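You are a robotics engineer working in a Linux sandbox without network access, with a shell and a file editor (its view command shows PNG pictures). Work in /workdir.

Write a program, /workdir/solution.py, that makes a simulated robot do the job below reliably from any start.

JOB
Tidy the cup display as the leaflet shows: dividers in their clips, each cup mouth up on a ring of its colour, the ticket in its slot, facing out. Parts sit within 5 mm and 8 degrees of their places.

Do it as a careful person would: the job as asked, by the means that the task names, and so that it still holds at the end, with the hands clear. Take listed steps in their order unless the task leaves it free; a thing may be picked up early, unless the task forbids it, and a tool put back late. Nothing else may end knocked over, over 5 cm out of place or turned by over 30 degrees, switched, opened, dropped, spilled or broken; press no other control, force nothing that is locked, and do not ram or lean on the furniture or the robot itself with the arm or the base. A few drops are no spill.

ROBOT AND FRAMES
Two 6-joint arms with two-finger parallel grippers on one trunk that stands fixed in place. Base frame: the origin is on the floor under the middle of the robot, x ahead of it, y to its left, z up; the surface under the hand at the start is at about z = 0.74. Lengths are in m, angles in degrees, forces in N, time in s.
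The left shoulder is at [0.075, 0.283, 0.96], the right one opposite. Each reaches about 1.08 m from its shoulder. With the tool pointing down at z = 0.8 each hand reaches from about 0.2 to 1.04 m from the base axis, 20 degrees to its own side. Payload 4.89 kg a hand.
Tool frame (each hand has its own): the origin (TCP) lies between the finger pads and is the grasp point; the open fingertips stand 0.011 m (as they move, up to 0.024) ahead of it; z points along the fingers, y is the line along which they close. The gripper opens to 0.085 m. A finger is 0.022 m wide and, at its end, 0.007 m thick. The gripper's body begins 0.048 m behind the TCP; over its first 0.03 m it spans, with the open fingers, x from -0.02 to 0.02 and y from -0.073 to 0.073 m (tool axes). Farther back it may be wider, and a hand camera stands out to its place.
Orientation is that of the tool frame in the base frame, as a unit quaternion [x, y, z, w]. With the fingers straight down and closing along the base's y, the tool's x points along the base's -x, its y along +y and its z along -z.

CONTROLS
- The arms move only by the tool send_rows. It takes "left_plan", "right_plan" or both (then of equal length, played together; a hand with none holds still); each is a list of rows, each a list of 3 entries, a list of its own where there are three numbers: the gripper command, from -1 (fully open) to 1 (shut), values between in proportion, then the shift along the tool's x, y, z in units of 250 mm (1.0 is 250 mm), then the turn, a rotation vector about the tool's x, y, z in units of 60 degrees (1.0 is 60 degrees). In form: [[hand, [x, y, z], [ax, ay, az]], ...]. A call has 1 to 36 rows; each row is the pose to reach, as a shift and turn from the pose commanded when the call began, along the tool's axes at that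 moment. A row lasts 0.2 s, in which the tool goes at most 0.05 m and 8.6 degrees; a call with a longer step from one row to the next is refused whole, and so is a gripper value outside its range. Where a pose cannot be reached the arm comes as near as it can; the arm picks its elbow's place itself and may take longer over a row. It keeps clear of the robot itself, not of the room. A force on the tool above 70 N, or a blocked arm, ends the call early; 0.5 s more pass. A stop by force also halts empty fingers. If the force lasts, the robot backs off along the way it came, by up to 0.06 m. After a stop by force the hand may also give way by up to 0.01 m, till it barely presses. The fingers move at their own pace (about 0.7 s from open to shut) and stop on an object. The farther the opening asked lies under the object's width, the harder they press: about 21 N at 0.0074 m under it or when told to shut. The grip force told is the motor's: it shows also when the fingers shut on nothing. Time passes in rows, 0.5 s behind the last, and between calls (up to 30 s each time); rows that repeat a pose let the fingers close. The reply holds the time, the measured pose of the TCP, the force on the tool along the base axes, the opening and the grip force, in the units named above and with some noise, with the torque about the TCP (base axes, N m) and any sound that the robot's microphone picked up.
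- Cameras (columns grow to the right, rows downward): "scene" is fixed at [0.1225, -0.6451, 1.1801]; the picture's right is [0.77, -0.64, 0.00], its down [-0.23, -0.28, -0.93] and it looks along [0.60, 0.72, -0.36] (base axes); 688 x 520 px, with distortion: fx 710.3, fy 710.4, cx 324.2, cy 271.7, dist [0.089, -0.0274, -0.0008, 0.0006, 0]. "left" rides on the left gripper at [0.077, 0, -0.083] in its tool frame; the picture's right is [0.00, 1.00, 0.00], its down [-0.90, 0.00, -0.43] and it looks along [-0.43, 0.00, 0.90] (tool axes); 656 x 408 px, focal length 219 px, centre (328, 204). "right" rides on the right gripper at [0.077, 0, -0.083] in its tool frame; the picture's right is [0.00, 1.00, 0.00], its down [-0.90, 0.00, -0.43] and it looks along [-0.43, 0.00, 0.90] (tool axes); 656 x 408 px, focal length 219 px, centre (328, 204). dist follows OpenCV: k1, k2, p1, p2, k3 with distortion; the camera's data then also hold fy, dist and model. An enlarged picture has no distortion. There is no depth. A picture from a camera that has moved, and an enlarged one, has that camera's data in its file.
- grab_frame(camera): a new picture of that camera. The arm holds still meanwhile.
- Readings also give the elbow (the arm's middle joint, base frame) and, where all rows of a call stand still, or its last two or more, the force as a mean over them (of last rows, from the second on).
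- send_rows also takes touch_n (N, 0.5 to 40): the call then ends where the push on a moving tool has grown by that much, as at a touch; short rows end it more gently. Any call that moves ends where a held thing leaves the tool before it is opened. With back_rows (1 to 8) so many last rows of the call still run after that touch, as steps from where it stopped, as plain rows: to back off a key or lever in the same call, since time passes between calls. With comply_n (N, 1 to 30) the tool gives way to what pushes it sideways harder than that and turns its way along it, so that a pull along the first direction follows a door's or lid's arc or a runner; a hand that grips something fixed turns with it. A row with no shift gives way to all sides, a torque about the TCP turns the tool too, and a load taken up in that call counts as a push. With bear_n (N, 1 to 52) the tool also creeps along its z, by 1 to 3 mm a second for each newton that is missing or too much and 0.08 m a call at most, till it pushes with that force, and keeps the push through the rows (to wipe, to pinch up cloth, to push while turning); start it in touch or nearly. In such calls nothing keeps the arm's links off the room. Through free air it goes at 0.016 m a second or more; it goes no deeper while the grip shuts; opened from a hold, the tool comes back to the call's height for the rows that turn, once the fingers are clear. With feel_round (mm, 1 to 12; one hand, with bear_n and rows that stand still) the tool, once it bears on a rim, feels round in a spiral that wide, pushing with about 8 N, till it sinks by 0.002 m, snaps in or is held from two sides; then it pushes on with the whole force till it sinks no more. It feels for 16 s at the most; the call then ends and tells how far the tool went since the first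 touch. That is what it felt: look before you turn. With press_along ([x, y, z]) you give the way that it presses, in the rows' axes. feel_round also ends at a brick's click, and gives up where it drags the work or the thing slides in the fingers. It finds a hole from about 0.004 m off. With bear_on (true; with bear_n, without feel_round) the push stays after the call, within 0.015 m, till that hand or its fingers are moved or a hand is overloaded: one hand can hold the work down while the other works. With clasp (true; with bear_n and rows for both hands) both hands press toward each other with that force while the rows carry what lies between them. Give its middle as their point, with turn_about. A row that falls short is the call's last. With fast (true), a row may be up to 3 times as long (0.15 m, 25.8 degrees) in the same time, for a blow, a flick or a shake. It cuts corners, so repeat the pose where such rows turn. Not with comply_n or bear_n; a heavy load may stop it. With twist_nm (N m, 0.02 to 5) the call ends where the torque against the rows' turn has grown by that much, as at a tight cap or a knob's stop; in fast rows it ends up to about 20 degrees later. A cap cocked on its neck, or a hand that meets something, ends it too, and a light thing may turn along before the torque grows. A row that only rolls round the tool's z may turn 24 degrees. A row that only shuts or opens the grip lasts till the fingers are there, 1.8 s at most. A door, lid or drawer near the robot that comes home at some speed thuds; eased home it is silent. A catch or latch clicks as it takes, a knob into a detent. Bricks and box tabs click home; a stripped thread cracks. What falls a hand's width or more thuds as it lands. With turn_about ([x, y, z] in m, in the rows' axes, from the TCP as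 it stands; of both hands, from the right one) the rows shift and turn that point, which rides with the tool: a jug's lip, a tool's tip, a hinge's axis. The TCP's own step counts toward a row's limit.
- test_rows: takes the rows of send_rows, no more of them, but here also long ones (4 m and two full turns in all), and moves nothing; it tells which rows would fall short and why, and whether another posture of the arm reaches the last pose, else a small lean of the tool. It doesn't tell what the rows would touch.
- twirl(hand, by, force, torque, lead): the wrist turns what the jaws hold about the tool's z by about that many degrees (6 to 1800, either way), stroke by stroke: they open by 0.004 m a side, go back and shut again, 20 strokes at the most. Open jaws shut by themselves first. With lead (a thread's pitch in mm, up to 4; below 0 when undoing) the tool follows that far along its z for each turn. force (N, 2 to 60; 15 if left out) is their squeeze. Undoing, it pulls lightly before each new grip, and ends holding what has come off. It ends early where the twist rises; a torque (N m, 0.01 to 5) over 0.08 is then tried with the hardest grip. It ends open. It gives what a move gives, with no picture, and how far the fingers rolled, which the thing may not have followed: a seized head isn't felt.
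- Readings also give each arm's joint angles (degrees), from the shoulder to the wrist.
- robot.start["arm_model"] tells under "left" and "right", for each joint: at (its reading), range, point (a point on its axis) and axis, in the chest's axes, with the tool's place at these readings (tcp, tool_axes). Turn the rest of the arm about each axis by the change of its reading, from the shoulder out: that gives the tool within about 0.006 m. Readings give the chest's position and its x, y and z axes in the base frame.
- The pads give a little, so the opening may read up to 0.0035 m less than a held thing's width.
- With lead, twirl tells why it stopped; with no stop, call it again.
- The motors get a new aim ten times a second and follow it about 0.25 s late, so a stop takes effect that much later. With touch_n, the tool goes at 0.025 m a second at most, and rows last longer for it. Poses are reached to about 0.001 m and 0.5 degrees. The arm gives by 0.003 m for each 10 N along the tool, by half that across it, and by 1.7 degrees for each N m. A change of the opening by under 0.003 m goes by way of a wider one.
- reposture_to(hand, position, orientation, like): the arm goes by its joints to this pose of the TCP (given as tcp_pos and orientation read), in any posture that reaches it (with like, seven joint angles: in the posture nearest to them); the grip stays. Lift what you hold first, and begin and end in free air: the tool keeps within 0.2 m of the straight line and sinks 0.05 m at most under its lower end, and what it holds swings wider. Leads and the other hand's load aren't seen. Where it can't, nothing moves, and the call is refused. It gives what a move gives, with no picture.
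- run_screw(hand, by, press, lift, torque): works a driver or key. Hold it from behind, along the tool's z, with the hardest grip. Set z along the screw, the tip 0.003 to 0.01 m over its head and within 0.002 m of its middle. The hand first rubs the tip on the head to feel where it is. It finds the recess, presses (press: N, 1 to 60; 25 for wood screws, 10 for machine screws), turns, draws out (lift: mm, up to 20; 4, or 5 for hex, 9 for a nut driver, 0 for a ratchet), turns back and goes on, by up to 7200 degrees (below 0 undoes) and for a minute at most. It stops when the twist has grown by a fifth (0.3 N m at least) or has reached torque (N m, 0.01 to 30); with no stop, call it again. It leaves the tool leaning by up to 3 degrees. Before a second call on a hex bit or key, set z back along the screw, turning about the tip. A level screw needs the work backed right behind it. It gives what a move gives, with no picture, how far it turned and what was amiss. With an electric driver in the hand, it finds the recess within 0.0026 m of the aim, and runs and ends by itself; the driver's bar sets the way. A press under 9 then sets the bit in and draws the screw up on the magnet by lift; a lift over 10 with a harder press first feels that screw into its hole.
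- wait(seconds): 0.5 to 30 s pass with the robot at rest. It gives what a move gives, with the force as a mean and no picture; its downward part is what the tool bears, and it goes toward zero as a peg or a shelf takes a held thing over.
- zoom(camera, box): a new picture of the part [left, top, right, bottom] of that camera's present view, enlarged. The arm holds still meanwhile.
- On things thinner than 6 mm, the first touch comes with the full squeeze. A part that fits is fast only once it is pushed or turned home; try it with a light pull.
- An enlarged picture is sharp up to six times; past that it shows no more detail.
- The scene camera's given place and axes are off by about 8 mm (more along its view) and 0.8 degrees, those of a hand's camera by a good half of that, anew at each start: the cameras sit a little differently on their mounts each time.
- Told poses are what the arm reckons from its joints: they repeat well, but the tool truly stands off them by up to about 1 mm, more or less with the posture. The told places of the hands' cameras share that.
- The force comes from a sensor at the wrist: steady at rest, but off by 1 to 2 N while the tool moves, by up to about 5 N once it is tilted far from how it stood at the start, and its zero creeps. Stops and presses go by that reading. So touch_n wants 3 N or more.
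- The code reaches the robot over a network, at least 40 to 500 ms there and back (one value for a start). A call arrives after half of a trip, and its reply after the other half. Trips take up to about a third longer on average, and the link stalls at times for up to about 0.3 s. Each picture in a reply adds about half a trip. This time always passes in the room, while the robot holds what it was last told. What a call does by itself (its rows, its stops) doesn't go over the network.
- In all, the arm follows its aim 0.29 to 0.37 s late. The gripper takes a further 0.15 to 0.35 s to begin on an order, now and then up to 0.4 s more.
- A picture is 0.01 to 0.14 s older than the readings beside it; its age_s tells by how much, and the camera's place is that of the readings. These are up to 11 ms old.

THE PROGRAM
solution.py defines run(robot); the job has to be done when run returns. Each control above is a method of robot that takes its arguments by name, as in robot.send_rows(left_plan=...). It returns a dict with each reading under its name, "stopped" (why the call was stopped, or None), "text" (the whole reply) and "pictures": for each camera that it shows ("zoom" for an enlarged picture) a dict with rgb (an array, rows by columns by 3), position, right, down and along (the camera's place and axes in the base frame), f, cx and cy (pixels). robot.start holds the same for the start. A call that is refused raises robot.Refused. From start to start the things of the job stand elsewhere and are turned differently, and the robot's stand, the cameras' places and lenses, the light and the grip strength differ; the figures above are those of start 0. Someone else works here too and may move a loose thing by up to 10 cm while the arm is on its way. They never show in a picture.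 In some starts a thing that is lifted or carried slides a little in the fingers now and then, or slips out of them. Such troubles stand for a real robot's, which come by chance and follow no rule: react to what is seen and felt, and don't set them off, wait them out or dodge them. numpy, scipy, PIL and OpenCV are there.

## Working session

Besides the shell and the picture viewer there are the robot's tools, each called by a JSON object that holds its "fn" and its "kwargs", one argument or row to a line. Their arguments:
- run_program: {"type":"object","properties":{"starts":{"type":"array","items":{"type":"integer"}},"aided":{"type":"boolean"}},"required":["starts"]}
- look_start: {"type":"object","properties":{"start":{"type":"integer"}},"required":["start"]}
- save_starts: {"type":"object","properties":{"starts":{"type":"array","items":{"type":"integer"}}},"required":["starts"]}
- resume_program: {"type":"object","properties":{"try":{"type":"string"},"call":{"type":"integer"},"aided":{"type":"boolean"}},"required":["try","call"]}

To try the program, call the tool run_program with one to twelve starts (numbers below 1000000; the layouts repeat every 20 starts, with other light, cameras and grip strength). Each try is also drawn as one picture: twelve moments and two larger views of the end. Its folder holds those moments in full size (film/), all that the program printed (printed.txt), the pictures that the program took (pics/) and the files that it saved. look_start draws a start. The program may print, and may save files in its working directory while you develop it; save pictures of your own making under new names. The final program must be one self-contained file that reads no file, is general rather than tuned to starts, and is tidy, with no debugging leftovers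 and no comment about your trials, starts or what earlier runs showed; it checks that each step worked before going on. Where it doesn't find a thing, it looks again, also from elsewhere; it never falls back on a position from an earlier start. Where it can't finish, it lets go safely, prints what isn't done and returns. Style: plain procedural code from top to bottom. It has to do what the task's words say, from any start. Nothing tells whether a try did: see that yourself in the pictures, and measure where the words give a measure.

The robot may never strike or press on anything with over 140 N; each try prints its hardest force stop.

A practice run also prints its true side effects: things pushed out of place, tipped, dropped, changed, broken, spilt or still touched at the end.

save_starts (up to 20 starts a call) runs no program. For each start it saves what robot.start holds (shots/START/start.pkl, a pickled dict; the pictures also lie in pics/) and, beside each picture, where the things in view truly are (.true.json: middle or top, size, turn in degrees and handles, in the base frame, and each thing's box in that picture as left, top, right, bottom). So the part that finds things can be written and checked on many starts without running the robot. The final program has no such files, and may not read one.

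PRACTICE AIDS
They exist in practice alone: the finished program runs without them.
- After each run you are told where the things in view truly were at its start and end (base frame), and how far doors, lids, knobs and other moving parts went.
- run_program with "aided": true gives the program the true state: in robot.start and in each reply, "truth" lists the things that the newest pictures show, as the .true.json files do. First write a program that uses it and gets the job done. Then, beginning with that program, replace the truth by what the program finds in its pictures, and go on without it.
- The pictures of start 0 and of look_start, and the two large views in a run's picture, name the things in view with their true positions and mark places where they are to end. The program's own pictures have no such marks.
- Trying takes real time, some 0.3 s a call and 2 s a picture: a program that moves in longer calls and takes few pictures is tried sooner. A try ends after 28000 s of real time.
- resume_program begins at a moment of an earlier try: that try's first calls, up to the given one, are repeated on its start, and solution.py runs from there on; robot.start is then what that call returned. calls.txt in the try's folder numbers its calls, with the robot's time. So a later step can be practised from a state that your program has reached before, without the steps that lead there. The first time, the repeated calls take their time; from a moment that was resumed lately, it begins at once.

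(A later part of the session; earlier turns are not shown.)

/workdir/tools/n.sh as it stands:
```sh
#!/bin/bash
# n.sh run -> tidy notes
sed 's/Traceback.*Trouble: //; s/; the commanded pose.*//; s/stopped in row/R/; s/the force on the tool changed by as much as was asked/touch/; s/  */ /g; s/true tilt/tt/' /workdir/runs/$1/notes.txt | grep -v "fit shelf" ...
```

{"fn": "run_program", "kwargs": {
  "starts": [141,143,147,152],
  "aided": true
}}

```text
start 141: the program ran to its end; ended at 4200 s after 1781 calls; force stops 0; side effects: none; picture: runs/045_start141/film.png
truly, at the start (base frame, m): cup display shelf middle [0.686, -0.078, 0.766], turned -96.0 degrees; shelf divider middle [0.665, -0.35, 0.791], turned 0.0 degrees; shelf divider middle [0.665, -0.395, 0.791], turned 0.0 degrees; cup price ticket middle [0.645, -0.44, 0.767], turned -180.0 degrees; blue paper cup middle [0.466, 0.107, 0.765], turned -60.0 degrees; orange paper cup middle [0.442, 0.201, 0.771], turned 103.0 degrees; green paper cup middle [0.661, 0.125, 0.771], turned 85.0 degrees; blue paper cup middle [0.567, 0.235, 0.765], turned -153.0 degrees; orange paper cup middle [0.746, 0.132, 0.765], turned 14.0 degrees; green paper cup middle [0.772, 0.265, 0.765], turned -136.0 degrees; green paper cup middle [0.504, -0.277, 0.765], turned -88.0 degrees; blue paper cup middle [0.456, -0.053, 0.771], turned -135.0 degrees; orange paper cup middle [0.749, -0.282, 0.765], turned 43.0 degrees; name plate middle [0.555, -0.61, 0.764], turned -90.0 degrees; top rail middle [0.645, -0.64, 0.758], turned -90.0 degrees
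truly, at the end (base frame, m): cup display shelf middle [0.686, -0.078, 0.766], turned -96.0 degrees; shelf divider middle [0.708, 0.029, 0.797], turned -6.0 degrees; shelf divider middle [0.684, -0.189, 0.797], turned -6.0 degrees; cup price ticket middle [0.573, -0.066, 0.773], turned -96.0 degrees; blue paper cup middle [0.455, -0.136, 0.771], turned -118.0 degrees; orange paper cup middle [0.604, 0.164, 0.771], turned 151.0 degrees; green paper cup middle [0.805, 0.239, 0.771], turned 89.0 degrees; blue paper cup middle [0.456, -0.261, 0.771], turned -177.0 degrees; orange paper cup middle [0.693, -0.081, 0.8], turned 36.0 degrees; green paper cup middle [0.481, 0.064, 0.771], turned -128.0 degrees; green paper cup middle [0.73, 0.14, 0.771], turned -36.0 degrees; blue paper cup middle [0.753, -0.155, 0.783], turned -171.0 degrees; orange paper cup middle [0.693, -0.081, 0.783], turned 14.0 degrees; name plate middle [0.555, -0.61, 0.764], turned -90.0 degrees; display hook middle [0.534, 0.661, 0.779], turned -90.0 degrees; display hook middle [0.534, 0.713, 0.779], turned -90.0 degrees
Looking round again: the orange cup has left the fingers.
Looking round again: a blue cup is not where it was.
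Looking round again: a blue cup is not where it was.
Looking round again: the blue cup has left the fingers.
Looking round again: the blue cup is not where it was.
Looking round again: the green cup has left the fingers.
Looking round again: the orange cup has left the fingers.
Looking round again: a orange cup is not where it was.
Looking round again: a orange cup is not where it was.
Looking round again: a orange cup is not where it was.
Looking round again: a orange cup is not where it was.
Looking round again: a orange cup is not where it was.
Looking round again: a orange cup is not where it was.
Looking round again: a orange cup is not where it was.
Looking round again: a orange cup is not where it was.
Looking round again: a orange cup is not where it was.
Looking round again: a orange cup is not where it was.
Looking round again: a orange cup is not where it was.
Looking round again: the orange cup is not where it was.
Looking round again: a orange cup is not where it was.
Looking round again: no way was found to pick up the orange cup.
Looking round again: a orange cup is not where it was.
Looking round again: a orange cup is not where it was.
Looking round again: a orange cup is not where it was.
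Giving up: a orange cup is not where it was.
Not done: green cup, orange cup, green cup, blue cup, green cup, blue cup, orange cup
END 2.3/2 1.4 164.7 2.4 68.5 155.4 66.3 2.7 169.6 133.3 65.6 0.5y-180
sim 4199.5 real 6272 calls 1781 views 533 MB 363

start 143: the program ran to its end; ended at 1192 s after 649 calls; force stops 0; side effects: none; picture: runs/045_start143/film.png
truly, at the start (base frame, m): cup display shelf middle [0.609, -0.034, 0.766], turned -87.0 degrees; shelf divider middle [0.665, -0.3, 0.791], turned 0.0 degrees; shelf divider middle [0.665, -0.345, 0.791], turned 0.0 degrees; cup price ticket middle [0.645, -0.39, 0.767], turned -180.0 degrees; blue paper cup middle [0.512, 0.151, 0.765], turned -87.0 degrees; orange paper cup middle [0.497, 0.389, 0.771], turned 15.0 degrees; green paper cup middle [0.642, 0.16, 0.771], turned -52.0 degrees; blue paper cup middle [0.614, 0.297, 0.765], turned -129.0 degrees; orange paper cup middle [0.735, 0.159, 0.765], turned 2.0 degrees; green paper cup middle [0.829, 0.274, 0.765], turned -100.0 degrees; green paper cup middle [0.552, -0.232, 0.765], turned -112.0 degrees; blue paper cup middle [0.657, -0.22, 0.771], turned -20.0 degrees; orange paper cup middle [0.753, -0.222, 0.765], turned 93.0 degrees; figure cassette middle [0.74, -0.59, 0.796], turned -90.0 degrees; name plate middle [0.555, -0.56, 0.764], turned -90.0 degrees; cup display leaflet middle [0.914, -0.016, 0.873], turned -89.0 degrees
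truly, at the end (base frame, m): cup display shelf middle [0.609, -0.034, 0.766], turned -87.0 degrees; shelf divider middle [0.613, 0.076, 0.797], turned 3.0 degrees; shelf divider middle [0.624, -0.142, 0.797], turned 3.0 degrees; cup price ticket middle [0.495, -0.04, 0.773], turned -87.0 degrees; blue paper cup middle [0.621, -0.101, 0.783], turned -109.0 degrees; orange paper cup middle [0.684, -0.03, 0.783], turned -61.0 degrees; green paper cup middle [0.684, 0.037, 0.783], turned -68.0 degrees; blue paper cup middle [0.555, -0.104, 0.783], turned -162.0 degrees; orange paper cup middle [0.617, -0.032, 0.783], turned -50.0 degrees; green paper cup middle [0.614, 0.033, 0.783], turned 155.0 degrees; green paper cup middle [0.547, 0.031, 0.783], turned -62.0 degrees; blue paper cup middle [0.687, -0.1, 0.783], turned -12.0 degrees; orange paper cup middle [0.553, -0.038, 0.783], turned 21.0 degrees; name plate middle [0.555, -0.56, 0.764], turned -90.0 degrees; square pole middle [0.555, -0.68, 0.788], turned -90.0 degrees; display hook middle [0.534, 0.711, 0.779], turned -90.0 degrees
Looking round again: the green cup has left the fingers.
Looking round again: the orange cup has left the fingers.
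Looking round again: the blue cup has left the fingers.
Looking round again: the green cup has left the fingers.
Looking round again: the orange cup has left the fingers.
The display is tidy.
END 1.0 2.2/2 2.7 2.9 0.9 0.8 0.7 1.8 1.2 1.2 2.6 1.0y-180
sim 1191.8 real 1695 calls 649 views 167 MB 337

start 147: the program ran to its end; ended at 1737 s after 938 calls; force stops 0; side effects: none; picture: runs/045_start147/film.png
truly, at the start (base frame, m): cup display shelf middle [0.562, 0.113, 0.766], turned 178.0 degrees; shelf divider middle [0.665, -0.15, 0.791], turned 0.0 degrees; shelf divider middle [0.665, -0.195, 0.791], turned 0.0 degrees; cup price ticket middle [0.645, -0.24, 0.767], turned -180.0 degrees; blue paper cup middle [0.522, 0.299, 0.765], turned -61.0 degrees; orange paper cup middle [0.409, 0.417, 0.771], turned 127.0 degrees; green paper cup middle [0.664, 0.306, 0.771], turned -63.0 degrees; blue paper cup middle [0.658, 0.433, 0.765], turned -174.0 degrees; orange paper cup middle [0.77, 0.317, 0.765], turned -10.0 degrees; green paper cup middle [0.829, 0.448, 0.765], turned -93.0 degrees; green paper cup middle [0.511, -0.082, 0.765], turned -114.0 degrees; blue paper cup middle [0.655, -0.077, 0.771], turned 163.0 degrees; orange paper cup middle [0.768, -0.052, 0.765], turned 86.0 degrees; cup display leaflet middle [0.926, 0.142, 0.873], turned -90.0 degrees; name plate middle [0.555, -0.41, 0.764], turned -90.0 degrees
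truly, at the end (base frame, m): cup display shelf middle [0.562, 0.113, 0.766], turned 178.0 degrees; shelf divider middle [0.452, 0.106, 0.797], turned 88.0 degrees; shelf divider middle [0.672, 0.1, 0.797], turned 88.0 degrees; cup price ticket middle [0.565, 0.228, 0.773], turned 178.0 degrees; blue paper cup middle [0.495, 0.107, 0.783], turned -102.0 degrees; orange paper cup middle [0.561, 0.037, 0.783], turned 166.0 degrees; green paper cup middle [0.626, 0.037, 0.783], turned -94.0 degrees; blue paper cup middle [0.497, 0.173, 0.783], turned 157.0 degrees; orange paper cup middle [0.562, 0.105, 0.783], turned 159.0 degrees; green paper cup middle [0.631, 0.17, 0.783], turned -123.0 degrees; green paper cup middle [0.629, 0.102, 0.783], turned -83.0 degrees; blue paper cup middle [0.493, 0.04, 0.783], turned 168.0 degrees; orange paper cup middle [0.564, 0.171, 0.783], turned 177.0 degrees; square pole middle [0.555, -0.53, 0.788], turned -90.0 degrees; name plate middle [0.555, -0.41, 0.764], turned -90.0 degrees; top rail middle [0.645, -0.44, 0.758], turned -90.0 degrees
Looking round again: the orange cup has left the fingers.
Looking round again: the blue cup has left the fingers.
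Looking round again: the orange cup did not stay as it was set down.
Looking round again: the green cup has left the fingers.
Looking round again: the orange cup has left the fingers.
Looking round again: the orange cup is not where it was.
Looking round again: the ticket has left the fingers.
Looking round again: a ticket is nowhere to be seen.
The display is tidy.
END 1.4 1.4 1.8 1.0 1.2 0.8 1.1 0.9 0.9 0.7 0.7 1.7/7y180
sim 1737.1 real 2417 calls 938 views 248 MB 411

start 152: the program ran to its end; ended at 1596 s after 780 calls; force stops 0; side effects: none; picture: runs/045_start152/film.png
truly, at the start (base frame, m): cup display shelf middle [0.684, 0.015, 0.766], turned -91.0 degrees; shelf divider middle [0.665, -0.25, 0.791], turned 0.0 degrees; shelf divider middle [0.665, -0.295, 0.791], turned 0.0 degrees; cup price ticket middle [0.645, -0.34, 0.767], turned -180.0 degrees; blue paper cup middle [0.555, 0.258, 0.765], turned -66.0 degrees; orange paper cup middle [0.516, 0.366, 0.771], turned 94.0 degrees; green paper cup middle [0.37, 0.19, 0.771], turned 5.0 degrees; blue paper cup middle [0.66, 0.327, 0.765], turned -164.0 degrees; orange paper cup middle [0.733, 0.219, 0.765], turned 21.0 degrees; green paper cup middle [0.817, 0.337, 0.765], turned -91.0 degrees; green paper cup middle [0.44, -0.057, 0.765], turned -111.0 degrees; blue paper cup middle [0.565, -0.173, 0.771], turned 89.0 degrees; orange paper cup middle [0.677, -0.177, 0.765], turned 85.0 degrees; figure cassette middle [0.74, -0.54, 0.796], turned -90.0 degrees; name plate middle [0.555, -0.51, 0.764], turned -90.0 degrees; top rail middle [0.645, -0.54, 0.758], turned -90.0 degrees
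truly, at the end (base frame, m): cup display shelf middle [0.684, 0.015, 0.766], turned -91.0 degrees; shelf divider middle [0.696, 0.124, 0.797], turned -1.0 degrees; shelf divider middle [0.693, -0.096, 0.797], turned -1.0 degrees; cup price ticket middle [0.645, -0.34, 0.767], turned -180.0 degrees; blue paper cup middle [0.627, -0.052, 0.783], turned -131.0 degrees; orange paper cup middle [0.761, 0.014, 0.783], turned 76.0 degrees; green paper cup middle [0.758, 0.079, 0.783], turned 9.0 degrees; blue paper cup middle [0.692, -0.052, 0.783], turned 119.0 degrees; orange paper cup middle [0.628, 0.016, 0.8], turned 60.0 degrees; green paper cup middle [0.628, 0.016, 0.783], turned -75.0 degrees; green paper cup middle [0.695, 0.08, 0.783], turned -131.0 degrees; blue paper cup middle [0.76, -0.054, 0.783], turned 93.0 degrees; orange paper cup middle [0.694, 0.014, 0.783], turned 131.0 degrees; name plate middle [0.555, -0.51, 0.764], turned -90.0 degrees; square pole middle [0.555, -0.63, 0.788], turned -90.0 degrees; top rail middle [0.645, -0.54, 0.758], turned -90.0 degrees
Looking round again: the orange cup has left the fingers.
Looking round again: the blue cup has left the fingers.
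Looking round again: the green cup has left the fingers.
Looking round again: the orange cup has left the fingers.
Looking round again: a green cup is not where it was.
Looking round again: the orange cup did not stay as it was set down.
Looking round again: a green cup is not where it was.
Looking round again: a green cup is not where it was.
Giving up: a green cup is not where it was.
Not done: green cup, orange cup, ticket
END 2.6/2 1.5/1 3.3 1.7 1.4 2.5 0.5 1.7 66.6 2.2 16.7 363.9y91
sim 1596.0 real 2305 calls 780 views 204 MB 348
```

```bash
cd /workdir; tools/n.sh 045_start152 200 | tail -n 62 | grep -v "gripped\|letgo"| cut -c1-185
```

```text
[c517 v123 t991] fit cup seen 0.89/36 moved [-0.7 -0.6 0. ] 0.4
[c517 v123 t991] done at [704.3 239.4 765.6] tilt 83.0 | err [ 0.3 -0.6 0.6] tt 83 yaw 60.0 [-0.7 -0.6 0. ]
[c517 v123 t991] == TAKE orange cup left lean 46 final 0 goal [0.705 0.24 0.772] tilt 0 score -5.5 at [704.3 239.4 765.6] tilt 83.0 | err [ 0.3 -0.6 0.6] tt 83 yaw 60.0
[c519 v124 t994] fit cup seen 0.81/36 moved [0.3 0.1 0. ] 0.1
[c535 v125 t1014] fit cup seen 0.91/22 moved [-0.4 -0.1 0.2] 0.1
[c538 v126 t1019] fit cup seen 0.81/21 moved [-0. -0.1 -0.4] 0.2
[c543 v127 t1026] fit cup seen 0.86/36 moved [ 0.8 -0.6 0. ] 0.0
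[c543 v127 t1026] done at [705.8 239.4 772.1] tilt 0.0 | err [-0.2 0.4 1.1] tt 0 yaw 89.0 [ 0.8 -0.6 0. ]
[c543 v127 t1026] == TAKE orange cup left lean 6 final 1 goal [0.626 0.015 0.784] tilt 0 score -0.0 at [705.8 239.4 772.1] tilt 0.0 | err [-0.2 0.4 1.1] tt 0 yaw 89.0
[c545 v128 t1029] fit cup seen 0.94/90 moved [ 0.2 -0.1 0. ] 0.0
[c551 v128 t1040] ## INJECT orange cup [0.625 0.086 0.911]
[c555 v128 t1046] TROUBLE the orange cup has left the fingers | 
[c577 v138 t1093] STOCK True 12 [('divider', [0.693, -0.096, 0.798], 1), ('divider', [0.696, 0.124, 0.798], 2), ('ticket', [0.645, -0.339, 0.767], 1), ('green cup', [0.695, 0.08, 0.784]
[c577 v138 t1093] == TAKE orange cup left lean 6 final 1 goal [0.626 0.015 0.784] tilt 0 score -6.9 at [627.4 81.3 800.7] tilt 1.0 | err [-0.6 0.3 0.7] tt 0 yaw 68.0
[c580 v139 t1111] fit cup seen 0.91/68 moved [-0.3 -0.2 0. ] 0.0
[c587 v140 t1121] fit cup seen 0.72/64 moved [ 0.7 -0.4 -0.3] 2.3
[c587 v140 t1121] TROUBLE a green cup is not where it was | 
[c594 v141 t1131] fit cup seen 0.96/68 moved [-0.4 -0.4 0. ] 0.0
[c594 v141 t1131] done at [626.6 80.6 800.7] tilt 1.0 | err [-0.4 -0.4 0.7] tt 0 yaw 69.0 [-0.4 -0.4 0. ]
[c618 v151 t1181] STOCK False 11 [('divider', [0.693, -0.096, 0.797], 1), ('divider', [0.696, 0.124, 0.798], 2), ('ticket', [0.645, -0.34, 0.766], 1), ('green cup', [0.695, 0.08, 0.784]
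[c640 v161 t1248] STOCK False 11 [('divider', [0.693, -0.096, 0.798], 1), ('divider', [0.696, 0.124, 0.798], 2), ('ticket', [0.645, -0.339, 0.767], 1), ('green cup', [0.695, 0.08, 0.784
[c640 v161 t1248] == TAKE orange cup left lean 6 final 1 goal [0.626 0.015 0.784] tilt 0 score -0.2 at [627. 81.1 800.9] tilt 0.8 | err [0. 0.1 0.9] tt 0 yaw 69.0
[c643 v162 t1288] fit cup seen 0.78/90 moved [-0. 0. 0.] 0.0
[c650 v163 t1302] fit cup seen 0.72/54 moved [0.5 0.3 1.3] 2.8
[c652 v163 t1304] !! R 1 (left hand): touch
[c655 v164 t1309] fit cup seen 0.42/93 moved [-1. 1.2 0. ] 0.0
[c655 v164 t1309] TROUBLE the orange cup did not stay as it was set down | 
[c679 v174 t1360] STOCK True 12 [('divider', [0.693, -0.096, 0.798], 1), ('divider', [0.696, 0.124, 0.798], 2), ('ticket', [0.645, -0.339, 0.766], 5), ('green cup', [0.695, 0.08, 0.784]
[c679 v174 t1360] == TAKE orange cup right lean 6 final 0 goal [0.455 0.015 0.772] tilt 0 score -12.6 at [627.2 15.8 801. ] tilt 0.6 | err [ 0.2 -0.2 1. ] tt 0 yaw 62.0
[c681 v175 t1380] fit cup seen 0.88/68 moved [ 0.2 -0.7 0. ] 0.0
[c688 v176 t1391] fit cup seen 0.75/63 moved [-0. 0.4 0.3] 2.0
[c688 v176 t1391] TROUBLE a green cup is not where it was | 
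[c695 v177 t1402] fit cup seen 0.91/68 moved [ 0.3 -0.1 0. ] 0.0
[c695 v177 t1402] done at [627.6 15.1 801. ] tilt 0.6 | err [-0.4 -0.9 1. ] tt 0 yaw 61.0 [ 0.3 -0.1 0. ]
[c719 v187 t1452] STOCK True 12 [('divider', [0.693, -0.096, 0.798], 1), ('divider', [0.696, 0.124, 0.798], 2), ('ticket', [0.645, -0.339, 0.766], 4), ('green cup', [0.695, 0.08, 0.784]
[c719 v187 t1452] == TAKE orange cup left lean 6 final 0 goal [0.455 0.015 0.772] tilt 0 score -12.5 at [627.4 15.9 801. ] tilt 0.7 | err [-0.6 -0.1 1. ] tt 0 yaw 61.0
[c722 v188 t1472] fit cup seen 0.91/69 moved [-0.3 0. 0. ] 0.0
[c729 v189 t1483] fit cup seen 0.72/61 moved [0.2 0.2 1.2] 0.6
[c729 v189 t1483] TROUBLE a green cup is not where it was | 
[c736 v190 t1495] fit cup seen 0.88/69 moved [-0.7 0.2 0. ] 0.0
[c736 v190 t1495] done at [626.4 16.1 801. ] tilt 0.7 | err [-0.6 0.1 -0. ] tt 0 yaw 61.0 [-0.7 0.2 0. ]
[c760 v200 t1545] STOCK True 12 [('divider', [0.693, -0.096, 0.797], 1), ('divider', [0.696, 0.124, 0.798], 2), ('ticket', [0.645, -0.34, 0.766], 1), ('green cup', [0.695, 0.08, 0.784],
[c760 v200 t1545] == TAKE orange cup left lean 6 final 0 goal [0.455 0.015 0.772] tilt 0 score -12.7 at [626.7 16. 801.1] tilt 0.6 | err [-0.3 -0. 0.1] tt 0 yaw 61.0
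[c763 v201 t1565] fit cup seen 0.91/68 moved [-0.2 -0.1 0. ] 0.0
[c770 v202 t1576] fit cup seen 0.75/64 moved [ 0.8 -0. 0.7] 1.3
[c770 v202 t1576] TROUBLE NoneType: None | 
[c777 v203 t1587] fit cup seen 0.93/69 moved [0.8 0.3 0. ] 0.0
[c777 v203 t1587] done at [627.3 16.1 801.1] tilt 0.6 | err [-0.7 0.1 1.1] tt 0 yaw 60.0 [0.8 0.3 0. ]
```

```bash
cd /workdir && tools/n.sh 045_start141 200 | grep "INJECT\|TROUBLE\|TAKE" | sed -n '7,48p' | cut -c1-175
```

```text
[c126 v42 t297] TROUBLE the orange cup has left the fingers | 
[c150 v52 t352] == TAKE orange cup left lean 6 final 1 goal [ 0.761 -0.087 0.783] tilt 0 score -0.6 at [ 741.7 -152.2 832.4] tilt 40.1 | err [-0.3 -0.2 -0.6] tt 40 yaw 74.0
[c160 v54 t385] TROUBLE a blue cup is not where it was | 
[c191 v65 t455] == TAKE orange cup right lean 6 final 1 goal [ 0.761 -0.087 0.783] tilt 0 score -1.2 at [ 744.8 -154.7 832.5] tilt 41.2 | err [-0.2 -0.7 -0.5] tt 41 yaw 67.0
[c200 v67 t478] TROUBLE a blue cup is not where it was | 
[c231 v78 t547] == TAKE orange cup right lean 6 final 1 goal [ 0.761 -0.087 0.783] tilt 0 score -1.4 at [ 747.1 -156.2 832.7] tilt 40.7 | err [ 0.1 -0.2 -0.3] tt 40 yaw 59.0
[c245 v81 t578] == TAKE blue cup right lean 6 final 1 goal [ 0.753 -0.154 0.783] tilt 0 score -0.1 at [ 755.4 -158. 783.1] tilt 0.0 | err [-1.6 1. 0.1] tt 0 yaw -168.0
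[c259 v84 t600] == TAKE green cup right lean 60 final 0 goal [ 0.455 -0.261 0.771] tilt 0 score -5.6 at [ 503. -277. 764.6] tilt 83.0 | err [-1. -0. -0.4] tt 83 yaw -88.0
[c289 v88 t649] == TAKE green cup right lean 6 final 1 goal [ 0.701 -0.013 0.783] tilt 0 score -0.0 at [ 453.7 -260.9 771.1] tilt 0.0 | err [-1.3 0.1 0.1] tt 0 yaw -90.0
[c303 v91 t676] == TAKE blue cup right lean 53 final 0 goal [0.48 0.089 0.771] tilt 0 score -5.5 at [464.7 106.3 764.6] tilt 83.0 | err [-1.3 -0.7 -0.4] tt 83 yaw -60.0
[c329 v95 t720] == TAKE blue cup right lean 6 final 1 goal [ 0.687 -0.147 0.783] tilt 0 score -0.0 at [480. 89.1 771.1] tilt 0.0 | err [0. 0.1 0.1] tt 0 yaw -62.0
[c337 v96 t738] ## INJECT blue cup [ 0.728 -0.159 0.881]
[c341 v96 t743] TROUBLE the blue cup has left the fingers | 
[c363 v106 t796] == TAKE blue cup right lean 46 final 0 goal [ 0.455 -0.136 0.771] tilt 0 score -11.1 at [ 652.4 -121.1 776.6] tilt 83.0 | err [-0.6 -1.1 -0.4] tt 83 yaw -105.
[c365 v107 t809] TROUBLE the blue cup is not where it was | 
[c389 v117 t866] == TAKE blue cup right lean 53 final 0 goal [ 0.455 -0.136 0.771] tilt 0 score -11.2 at [ 652.2 -121. 776.6] tilt 83.0 | err [-0.8 -1. -0.4] tt 83 yaw -105.0
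[c415 v121 t917] == TAKE blue cup right lean 6 final 1 goal [ 0.687 -0.147 0.783] tilt 0 score -0.0 at [ 454.3 -135.4 771.1] tilt 0.0 | err [-0.7 -0.4 0.1] tt 0 yaw -124.0
[c429 v124 t944] == TAKE orange cup right lean 60 final 0 goal [ 0.455 -0.236 0.771] tilt 0 score -7.5 at [ 749. -283. 764.6] tilt 83.0 | err [ 0. -1. -0.4] tt 83 yaw 43.0
[c455 v128 t989] == TAKE orange cup right lean 6 final 1 goal [ 0.694 -0.08 0.783] tilt 0 score -0.1 at [ 455. -236.1 771.1] tilt 0.0 | err [-0. -0.1 0.1] tt 0 yaw 1.0
[c469 v131 t1017] == TAKE green cup left lean 67 final 0 goal [0.48 0.114 0.771] tilt 0 score -7.4 at [770.5 263.8 764.6] tilt 83.0 | err [-1.5 -1.2 -0.4] tt 83 yaw -136.0
[c496 v135 t1067] == TAKE green cup right lean 6 final 1 goal [ 0.635 -0.006 0.783] tilt 0 score -0.0 at [479.9 114.5 771.1] tilt 0.0 | err [-1.1 -0.5 0.1] tt 0 yaw -180.0
[c505 v136 t1092] ## INJECT green cup [ 0.688 -0.07 0.88 ]
[c509 v136 t1098] TROUBLE the green cup has left the fingers | 
[c531 v146 t1151] == TAKE green cup right lean 6 final 0 goal [ 0.455 -0.086 0.771] tilt 0 score -7.1 at [694.6 -83.6 831.2] tilt 30.6 | err [-0.4 -0.6 0.2] tt 31 yaw 169.0
[c545 v149 t1185] == TAKE orange cup left lean 6 final 1 goal [ 0.694 -0.08 0.783] tilt 0 score -0.1 at [691.3 -76.7 783.1] tilt 0.0 | err [ 0.3 -0.7 0.1] tt 0 yaw 2.0
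[c561 v152 t1218] == TAKE green cup left lean 6 final 1 goal [ 0.635 -0.006 0.783] tilt 0 score -0.0 at [455.1 -84.7 771.1] tilt 0.0 | err [ 0.1 -0.7 0.1] tt 0 yaw -169.0
[c575 v155 t1243] == TAKE blue cup left lean 60 final 0 goal [0.58 0.214 0.771] tilt 0 score -5.8 at [566.5 234. 764.6] tilt 83.0 | err [-0.5 -1. -0.4] tt 83 yaw -153.0
[c605 v159 t1292] == TAKE blue cup right lean 6 final 1 goal [ 0.62 -0.139 0.783] tilt 0 score -0.0 at [579.7 213.5 771.1] tilt 0.0 | err [-0.3 -0.5 0.1] tt 0 yaw -119.0
[c620 v162 t1327] == TAKE orange cup left lean 67 final 0 goal [0.655 0.164 0.765] tilt 83 score -13.8 at [745.6 130.5 764.6] tilt 83.0 | err [-0.4 -1.5 -0.4] tt 83 yaw 14.0
[c651 v166 t1382] == TAKE orange cup right lean 53 final 0 goal [0.655 0.164 0.771] tilt 0 score -5.3 at [656.1 163.6 764.6] tilt 83.0 | err [-0.9 -0.4 -0.4] tt 83 yaw 30.0
[c678 v170 t1434] == TAKE orange cup left lean 6 final 1 goal [ 0.628 -0.073 0.783] tilt 0 score -0.1 at [655.8 163.9 771.1] tilt 0.0 | err [ 0.8 -0.1 0.1] tt 0 yaw 60.0
[c687 v171 t1460] ## INJECT orange cup [ 0.695 -0.077 0.882]
[c691 v171 t1466] TROUBLE the orange cup has left the fingers | 
[c713 v181 t1519] == TAKE orange cup left lean 6 final 1 goal [ 0.628 -0.073 0.783] tilt 0 score -6.8 at [694.4 -80. 800.2] tilt 1.2 | err [-0.6 -1. 0.2] tt 0 yaw 46.0
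[c723 v183 t1555] TROUBLE a orange cup is not where it was | 
[c754 v194 t1624] == TAKE orange cup left lean 6 final 1 goal [ 0.628 -0.073 0.783] tilt 0 score -6.7 at [694.3 -78. 800.3] tilt 1.3 | err [-0.7 -1. 0.3] tt 0 yaw 47.0
[c764 v196 t1653] TROUBLE a orange cup is not where it was | 
[c795 v207 t1722] == TAKE orange cup right lean 6 final 1 goal [ 0.628 -0.073 0.783] tilt 0 score -6.8 at [694.3 -76.8 800.3] tilt 1.4 | err [-0.7 -0.8 0.3] tt 0 yaw 49.0
[c813 v212 t1762] == TAKE ticket right lean 0 final 1 goal [ 0.573 -0.067 0.773] tilt 0 score -5.6 at [ 644.5 -440.3 765.9] tilt 1.3 | err [-0.5 -0.3 -1.1] tt 0 yaw -180.0
[c840 v222 t1814] == TAKE orange cup right lean 6 final 1 goal [ 0.694 -0.08 0.783] tilt 0 score -0.1 at [638.7 -73.6 799.9] tilt 1.9 | err [ 0.7 -0.6 -0.1] tt 0 yaw 50.0
[c854 v225 t1844] == TAKE green cup left lean 6 final 0 goal [0.73 0.139 0.771] tilt 0 score -7.2 at [768.1 -21. 783.1] tilt 0.0 | err [ 0.1 -1. 0.1] tt 0 yaw 75.0
[c857 v226 t1858] TROUBLE a orange cup is not where it was | 
```

```bash
cd /workdir && sed -n '48,58p' runs/043_start123/calls.txt; head -3 runs/043_start123/calls.txt; tools/n.sh 045_start147 200 | grep -v "gripped\|letgo" | tail -n 42 | cut -c1-175
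```

```text
48 103.7 s send_rows
49 105.2 s send_rows
50 106.3 s send_rows
51 110.2 s send_rows
52 111.9 s send_rows
53 113.2 s send_rows
54 113.4 s grab_frame
55 117.2 s send_rows
56 117.5 s grab_frame
57 120.7 s send_rows
58 121.0 s grab_frame
1 3.5 s send_rows
2 7.7 s send_rows
3 7.9 s grab_frame
[c734 v174 t1290] fit cup seen 0.97/60 moved [ 1.6 -0.5 0. ] 3.9
[c741 v175 t1301] fit cup seen 0.90/61 moved [-0.5 -0. -2. ] 7.0
[c743 v175 t1302] !! R 1 (right hand): touch
[c746 v176 t1307] fit cup seen 0.92/90 moved [-3.3 1.3 0. ] 0.0
[c746 v176 t1307] done at [326.7 91. 772. ] tilt 0.0 | err [0.7 0. 1. ] tt 0 yaw 160.0 [-3.3 1.3 0. ]
[c746 v176 t1307] == TAKE orange cup left lean 6 final 1 goal [0.562 0.104 0.784] tilt 0 score -0.0 at [557.6 110.3 784. ] tilt 0.0 | err [ 1.6 -7.7 1. ] tt 0 yaw 169.0
[c749 v177 t1318] fit cup seen 0.79/91 moved [-2.2 7.4 0. ] 0.0
[c749 v177 t1318] TROUBLE the orange cup is not where it was | 
[c773 v187 t1364] STOCK True 12 [('divider', [0.673, 0.1, 0.798], 1), ('ticket', [0.646, -0.24, 0.767], 1), ('green cup', [0.626, 0.036, 0.784], 0), ('green cup', [0.629, 0.10
[c773 v187 t1364] == TAKE orange cup left lean 6 final 1 goal [0.562 0.104 0.784] tilt 0 score -0.1 at [555.8 117.6 784. ] tilt 0.0 | err [-0.2 -0.4 1. ] tt 0 yaw 169.0
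[c776 v188 t1381] fit cup seen 0.84/90 moved [-0.3 -0.2 0. ] 0.0
[c783 v189 t1390] fit cup seen 0.83/58 moved [-0.2 0.7 -0.5] 0.8
[c788 v190 t1396] fit cup seen 0.77/91 moved [0.2 0.9 0. ] 0.0
[c788 v190 t1396] done at [561.8 104.6 784. ] tilt 0.0 | err [-0.2 -0.4 1. ] tt 0 yaw 159.0 [0.2 0.9 0. ]
[c788 v190 t1396] == TAKE orange cup left lean 6 final 1 goal [0.563 0.171 0.784] tilt 0 score -0.0 at [325.8 90.7 772. ] tilt 0.0 | err [-0.2 -0.3 1. ] tt 0 yaw 160.0
[c790 v191 t1400] fit cup seen 0.91/91 moved [-0.5 0.4 0. ] 0.0
[c797 v192 t1411] fit cup seen 0.93/58 moved [-0.5 -0.2 1.6] 1.3
[c802 v193 t1419] fit cup seen 0.78/91 moved [-0.2 -0.2 0. ] 0.0
[c802 v193 t1419] done at [563.1 170.5 784. ] tilt 0.0 | err [-0.9 -0.5 1. ] tt 0 yaw 177.0 [-0.2 -0.2 0. ]
[c807 v195 t1431] fit ticket seen 1.00/80 moved [-0.7 -0.4 -0.9] 2.1
[c807 v195 t1431] read True
[c807 v195 t1431] == TAKE ticket left lean 0 final 1 goal [0.565 0.226 0.774] tilt 0 score -5.8 at [ 645.2 -240.3 766.2] tilt 1.2 | err [ 0.2 -0.3 -0.8] tt 0 yaw -180.0
[c811 v196 t1444] fit ticket seen 1.00/36 moved [ 0. -0.3 0. ] 0.3
[c815 v196 t1450] TROUBLE the ticket has left the fingers | 
[c839 v206 t1500] STOCK False 11 [('divider', [0.673, 0.1, 0.798], 2), ('green cup', [0.626, 0.036, 0.784], 0), ('green cup', [0.629, 0.101, 0.784], 0), ('blue cup', [0.497, 0
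[c861 v216 t1550] STOCK False 11 [('divider', [0.672, 0.1, 0.798], 1), ('green cup', [0.626, 0.036, 0.784], 0), ('green cup', [0.629, 0.101, 0.784], 0), ('blue cup', [0.497, 0
[c861 v216 t1550] TROUBLE a ticket is nowhere to be seen | 
[c883 v226 t1605] STOCK False 11 [('divider', [0.673, 0.1, 0.798], 1), ('green cup', [0.626, 0.036, 0.784], 0), ('green cup', [0.629, 0.101, 0.784], 0), ('blue cup', [0.497, 0
[c903 v235 t1654] STOCK True 12 [('divider', [0.673, 0.101, 0.797], 1), ('green cup', [0.626, 0.036, 0.784], 0), ('green cup', [0.629, 0.101, 0.784], 0), ('blue cup', [0.497, 
[c907 v237 t1673] fit ticket seen 1.00/80 moved [-0.8 -1. -1. ] 2.1
[c907 v237 t1673] read True
[c907 v237 t1673] == TAKE ticket left lean 0 final 1 goal [0.565 0.226 0.774] tilt 0 score -6.6 at [ 645.5 -240.3 766.2] tilt 0.8 | err [-0.5 -0.3 -0.8] tt 0 yaw 180.0
[c910 v238 t1686] fit ticket seen 1.00/36 moved [ 0. 0.1 -0. ] 0.3
[c919 v240 t1706] fit ticket seen 0.86/64 moved [ 1.1 -0. 3.6] 1.3
[c919 v240 t1706] held (True,) 0.0041 18.5 at [567. 225.3 854.7] tilt 1.4 | err [ 1. -0.7 2.7] tt 0 yaw 178.0
[c922 v242 t1708] fit ticket seen 0.92/50 moved [-0.5 0. -3.1] 0.3
[c922 v242 t1708] held (True,) 0.0041 18.5 at [564.6 226.8 792.9] tilt 0.3 | err [ 0.6 -0.2 -0.1] tt 1 yaw 178.0
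[c924 v242 t1710] !! R 1 (left hand): touch
[c928 v244 t1715] fit ticket seen 0.91/85 moved [-1.6 2.8 -0.4] 4.4
[c928 v244 t1715] done at [564. 228.8 772.8] tilt 4.8 | err [-1. 0.8 -0.2] tt 7 yaw 178.0 [-0.9 3. -0.7]
[c935 v247 t1729] STOCK True 12 [('divider', [0.672, 0.1, 0.797], 1), ('green cup', [0.626, 0.036, 0.784], 0), ('green cup', [0.628, 0.101, 0.784], 0), ('blue cup', [0.497, 0.
[c935 v247 t1729] TROUBLE NoneType: None | 
```

```bash
cd /workdir; ls; ls src dev tools; wc -l src/*.py; cat tools/build.sh; ls tries 2>/dev/null | tail -20
```

```text
__pycache__
dev
pics
runs
shots
solution.py
src
src_013
src_020
src_027
src_032
src_033
src_034
src_034b
src_043
src_045
start0
tools
view
dev:
cal0.npy
cal0.py
cal1.py
cal2.py
cal_left0.npy
cal_left1.npy
cal_right0.npy
cal_right1.npy
case.json
cases.py
cupdim.py
dev
dry.py
fallen.py
groups.py
held.pkl
inject.py
inject2.py
inject_cfg.py
layouts.json
lib0.py
mc.py
mount.py
off.py
outline.py
rect.py
resume.py
run_case.py
run_drop.py
run_full.py
run_grip.py
run_grip2.py
run_ins.py
run_nest.py
run_prop.py
run_soft.py
run_survey.py
runs
spies.py
story.py
t1.py
t10.py
t11.py
t12.py
t13.py
t14.py
t15.py
t16.py
t17.py
t18.py
t19.py
t2.py
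t20.py
t21.py
t22.py
t23.py
t24.py
t25.py
t26.py
t27.py
t28.py
t29.py
t3.py
t30.py
t31.py
t32.py
t33.py
t34.py
t35.py
t36.py
t37.py
t38.py
t39.py
t4.py
t40.py
t41.py
t5.py
t6.py
t7.py
t8.py
t9.py
t_dead.py
t_find.py
t_held.py
t_holder.py
t_pinch.py
t_plan.py
t_rack.py
t_ring.py
t_shelf.py
t_slide.py
t_sq.py
t_x.py
variants.json
wrap.py

src:
all.py
p1_core.py
p2_vision.py
p3_plan.py
p4_job.py

tools:
build.sh
case.sh
dev.sh
lint.py
mont.py
n.sh
sub.py
summ.py
  2072 src/all.py
   354 src/p1_core.py
   541 src/p2_vision.py
   457 src/p3_plan.py
   720 src/p4_job.py
  4144 total
#!/bin/bash
# build.sh [extra files] -> solution.py
cd /workdir; cat src/p1_core.py src/p2_vision.py src/p3_plan.py src/p4_job.py > src/all.py; cat src/all.py "$@" > solution.py; python3 -m py_compile solution.py && wc -l solution.py
```

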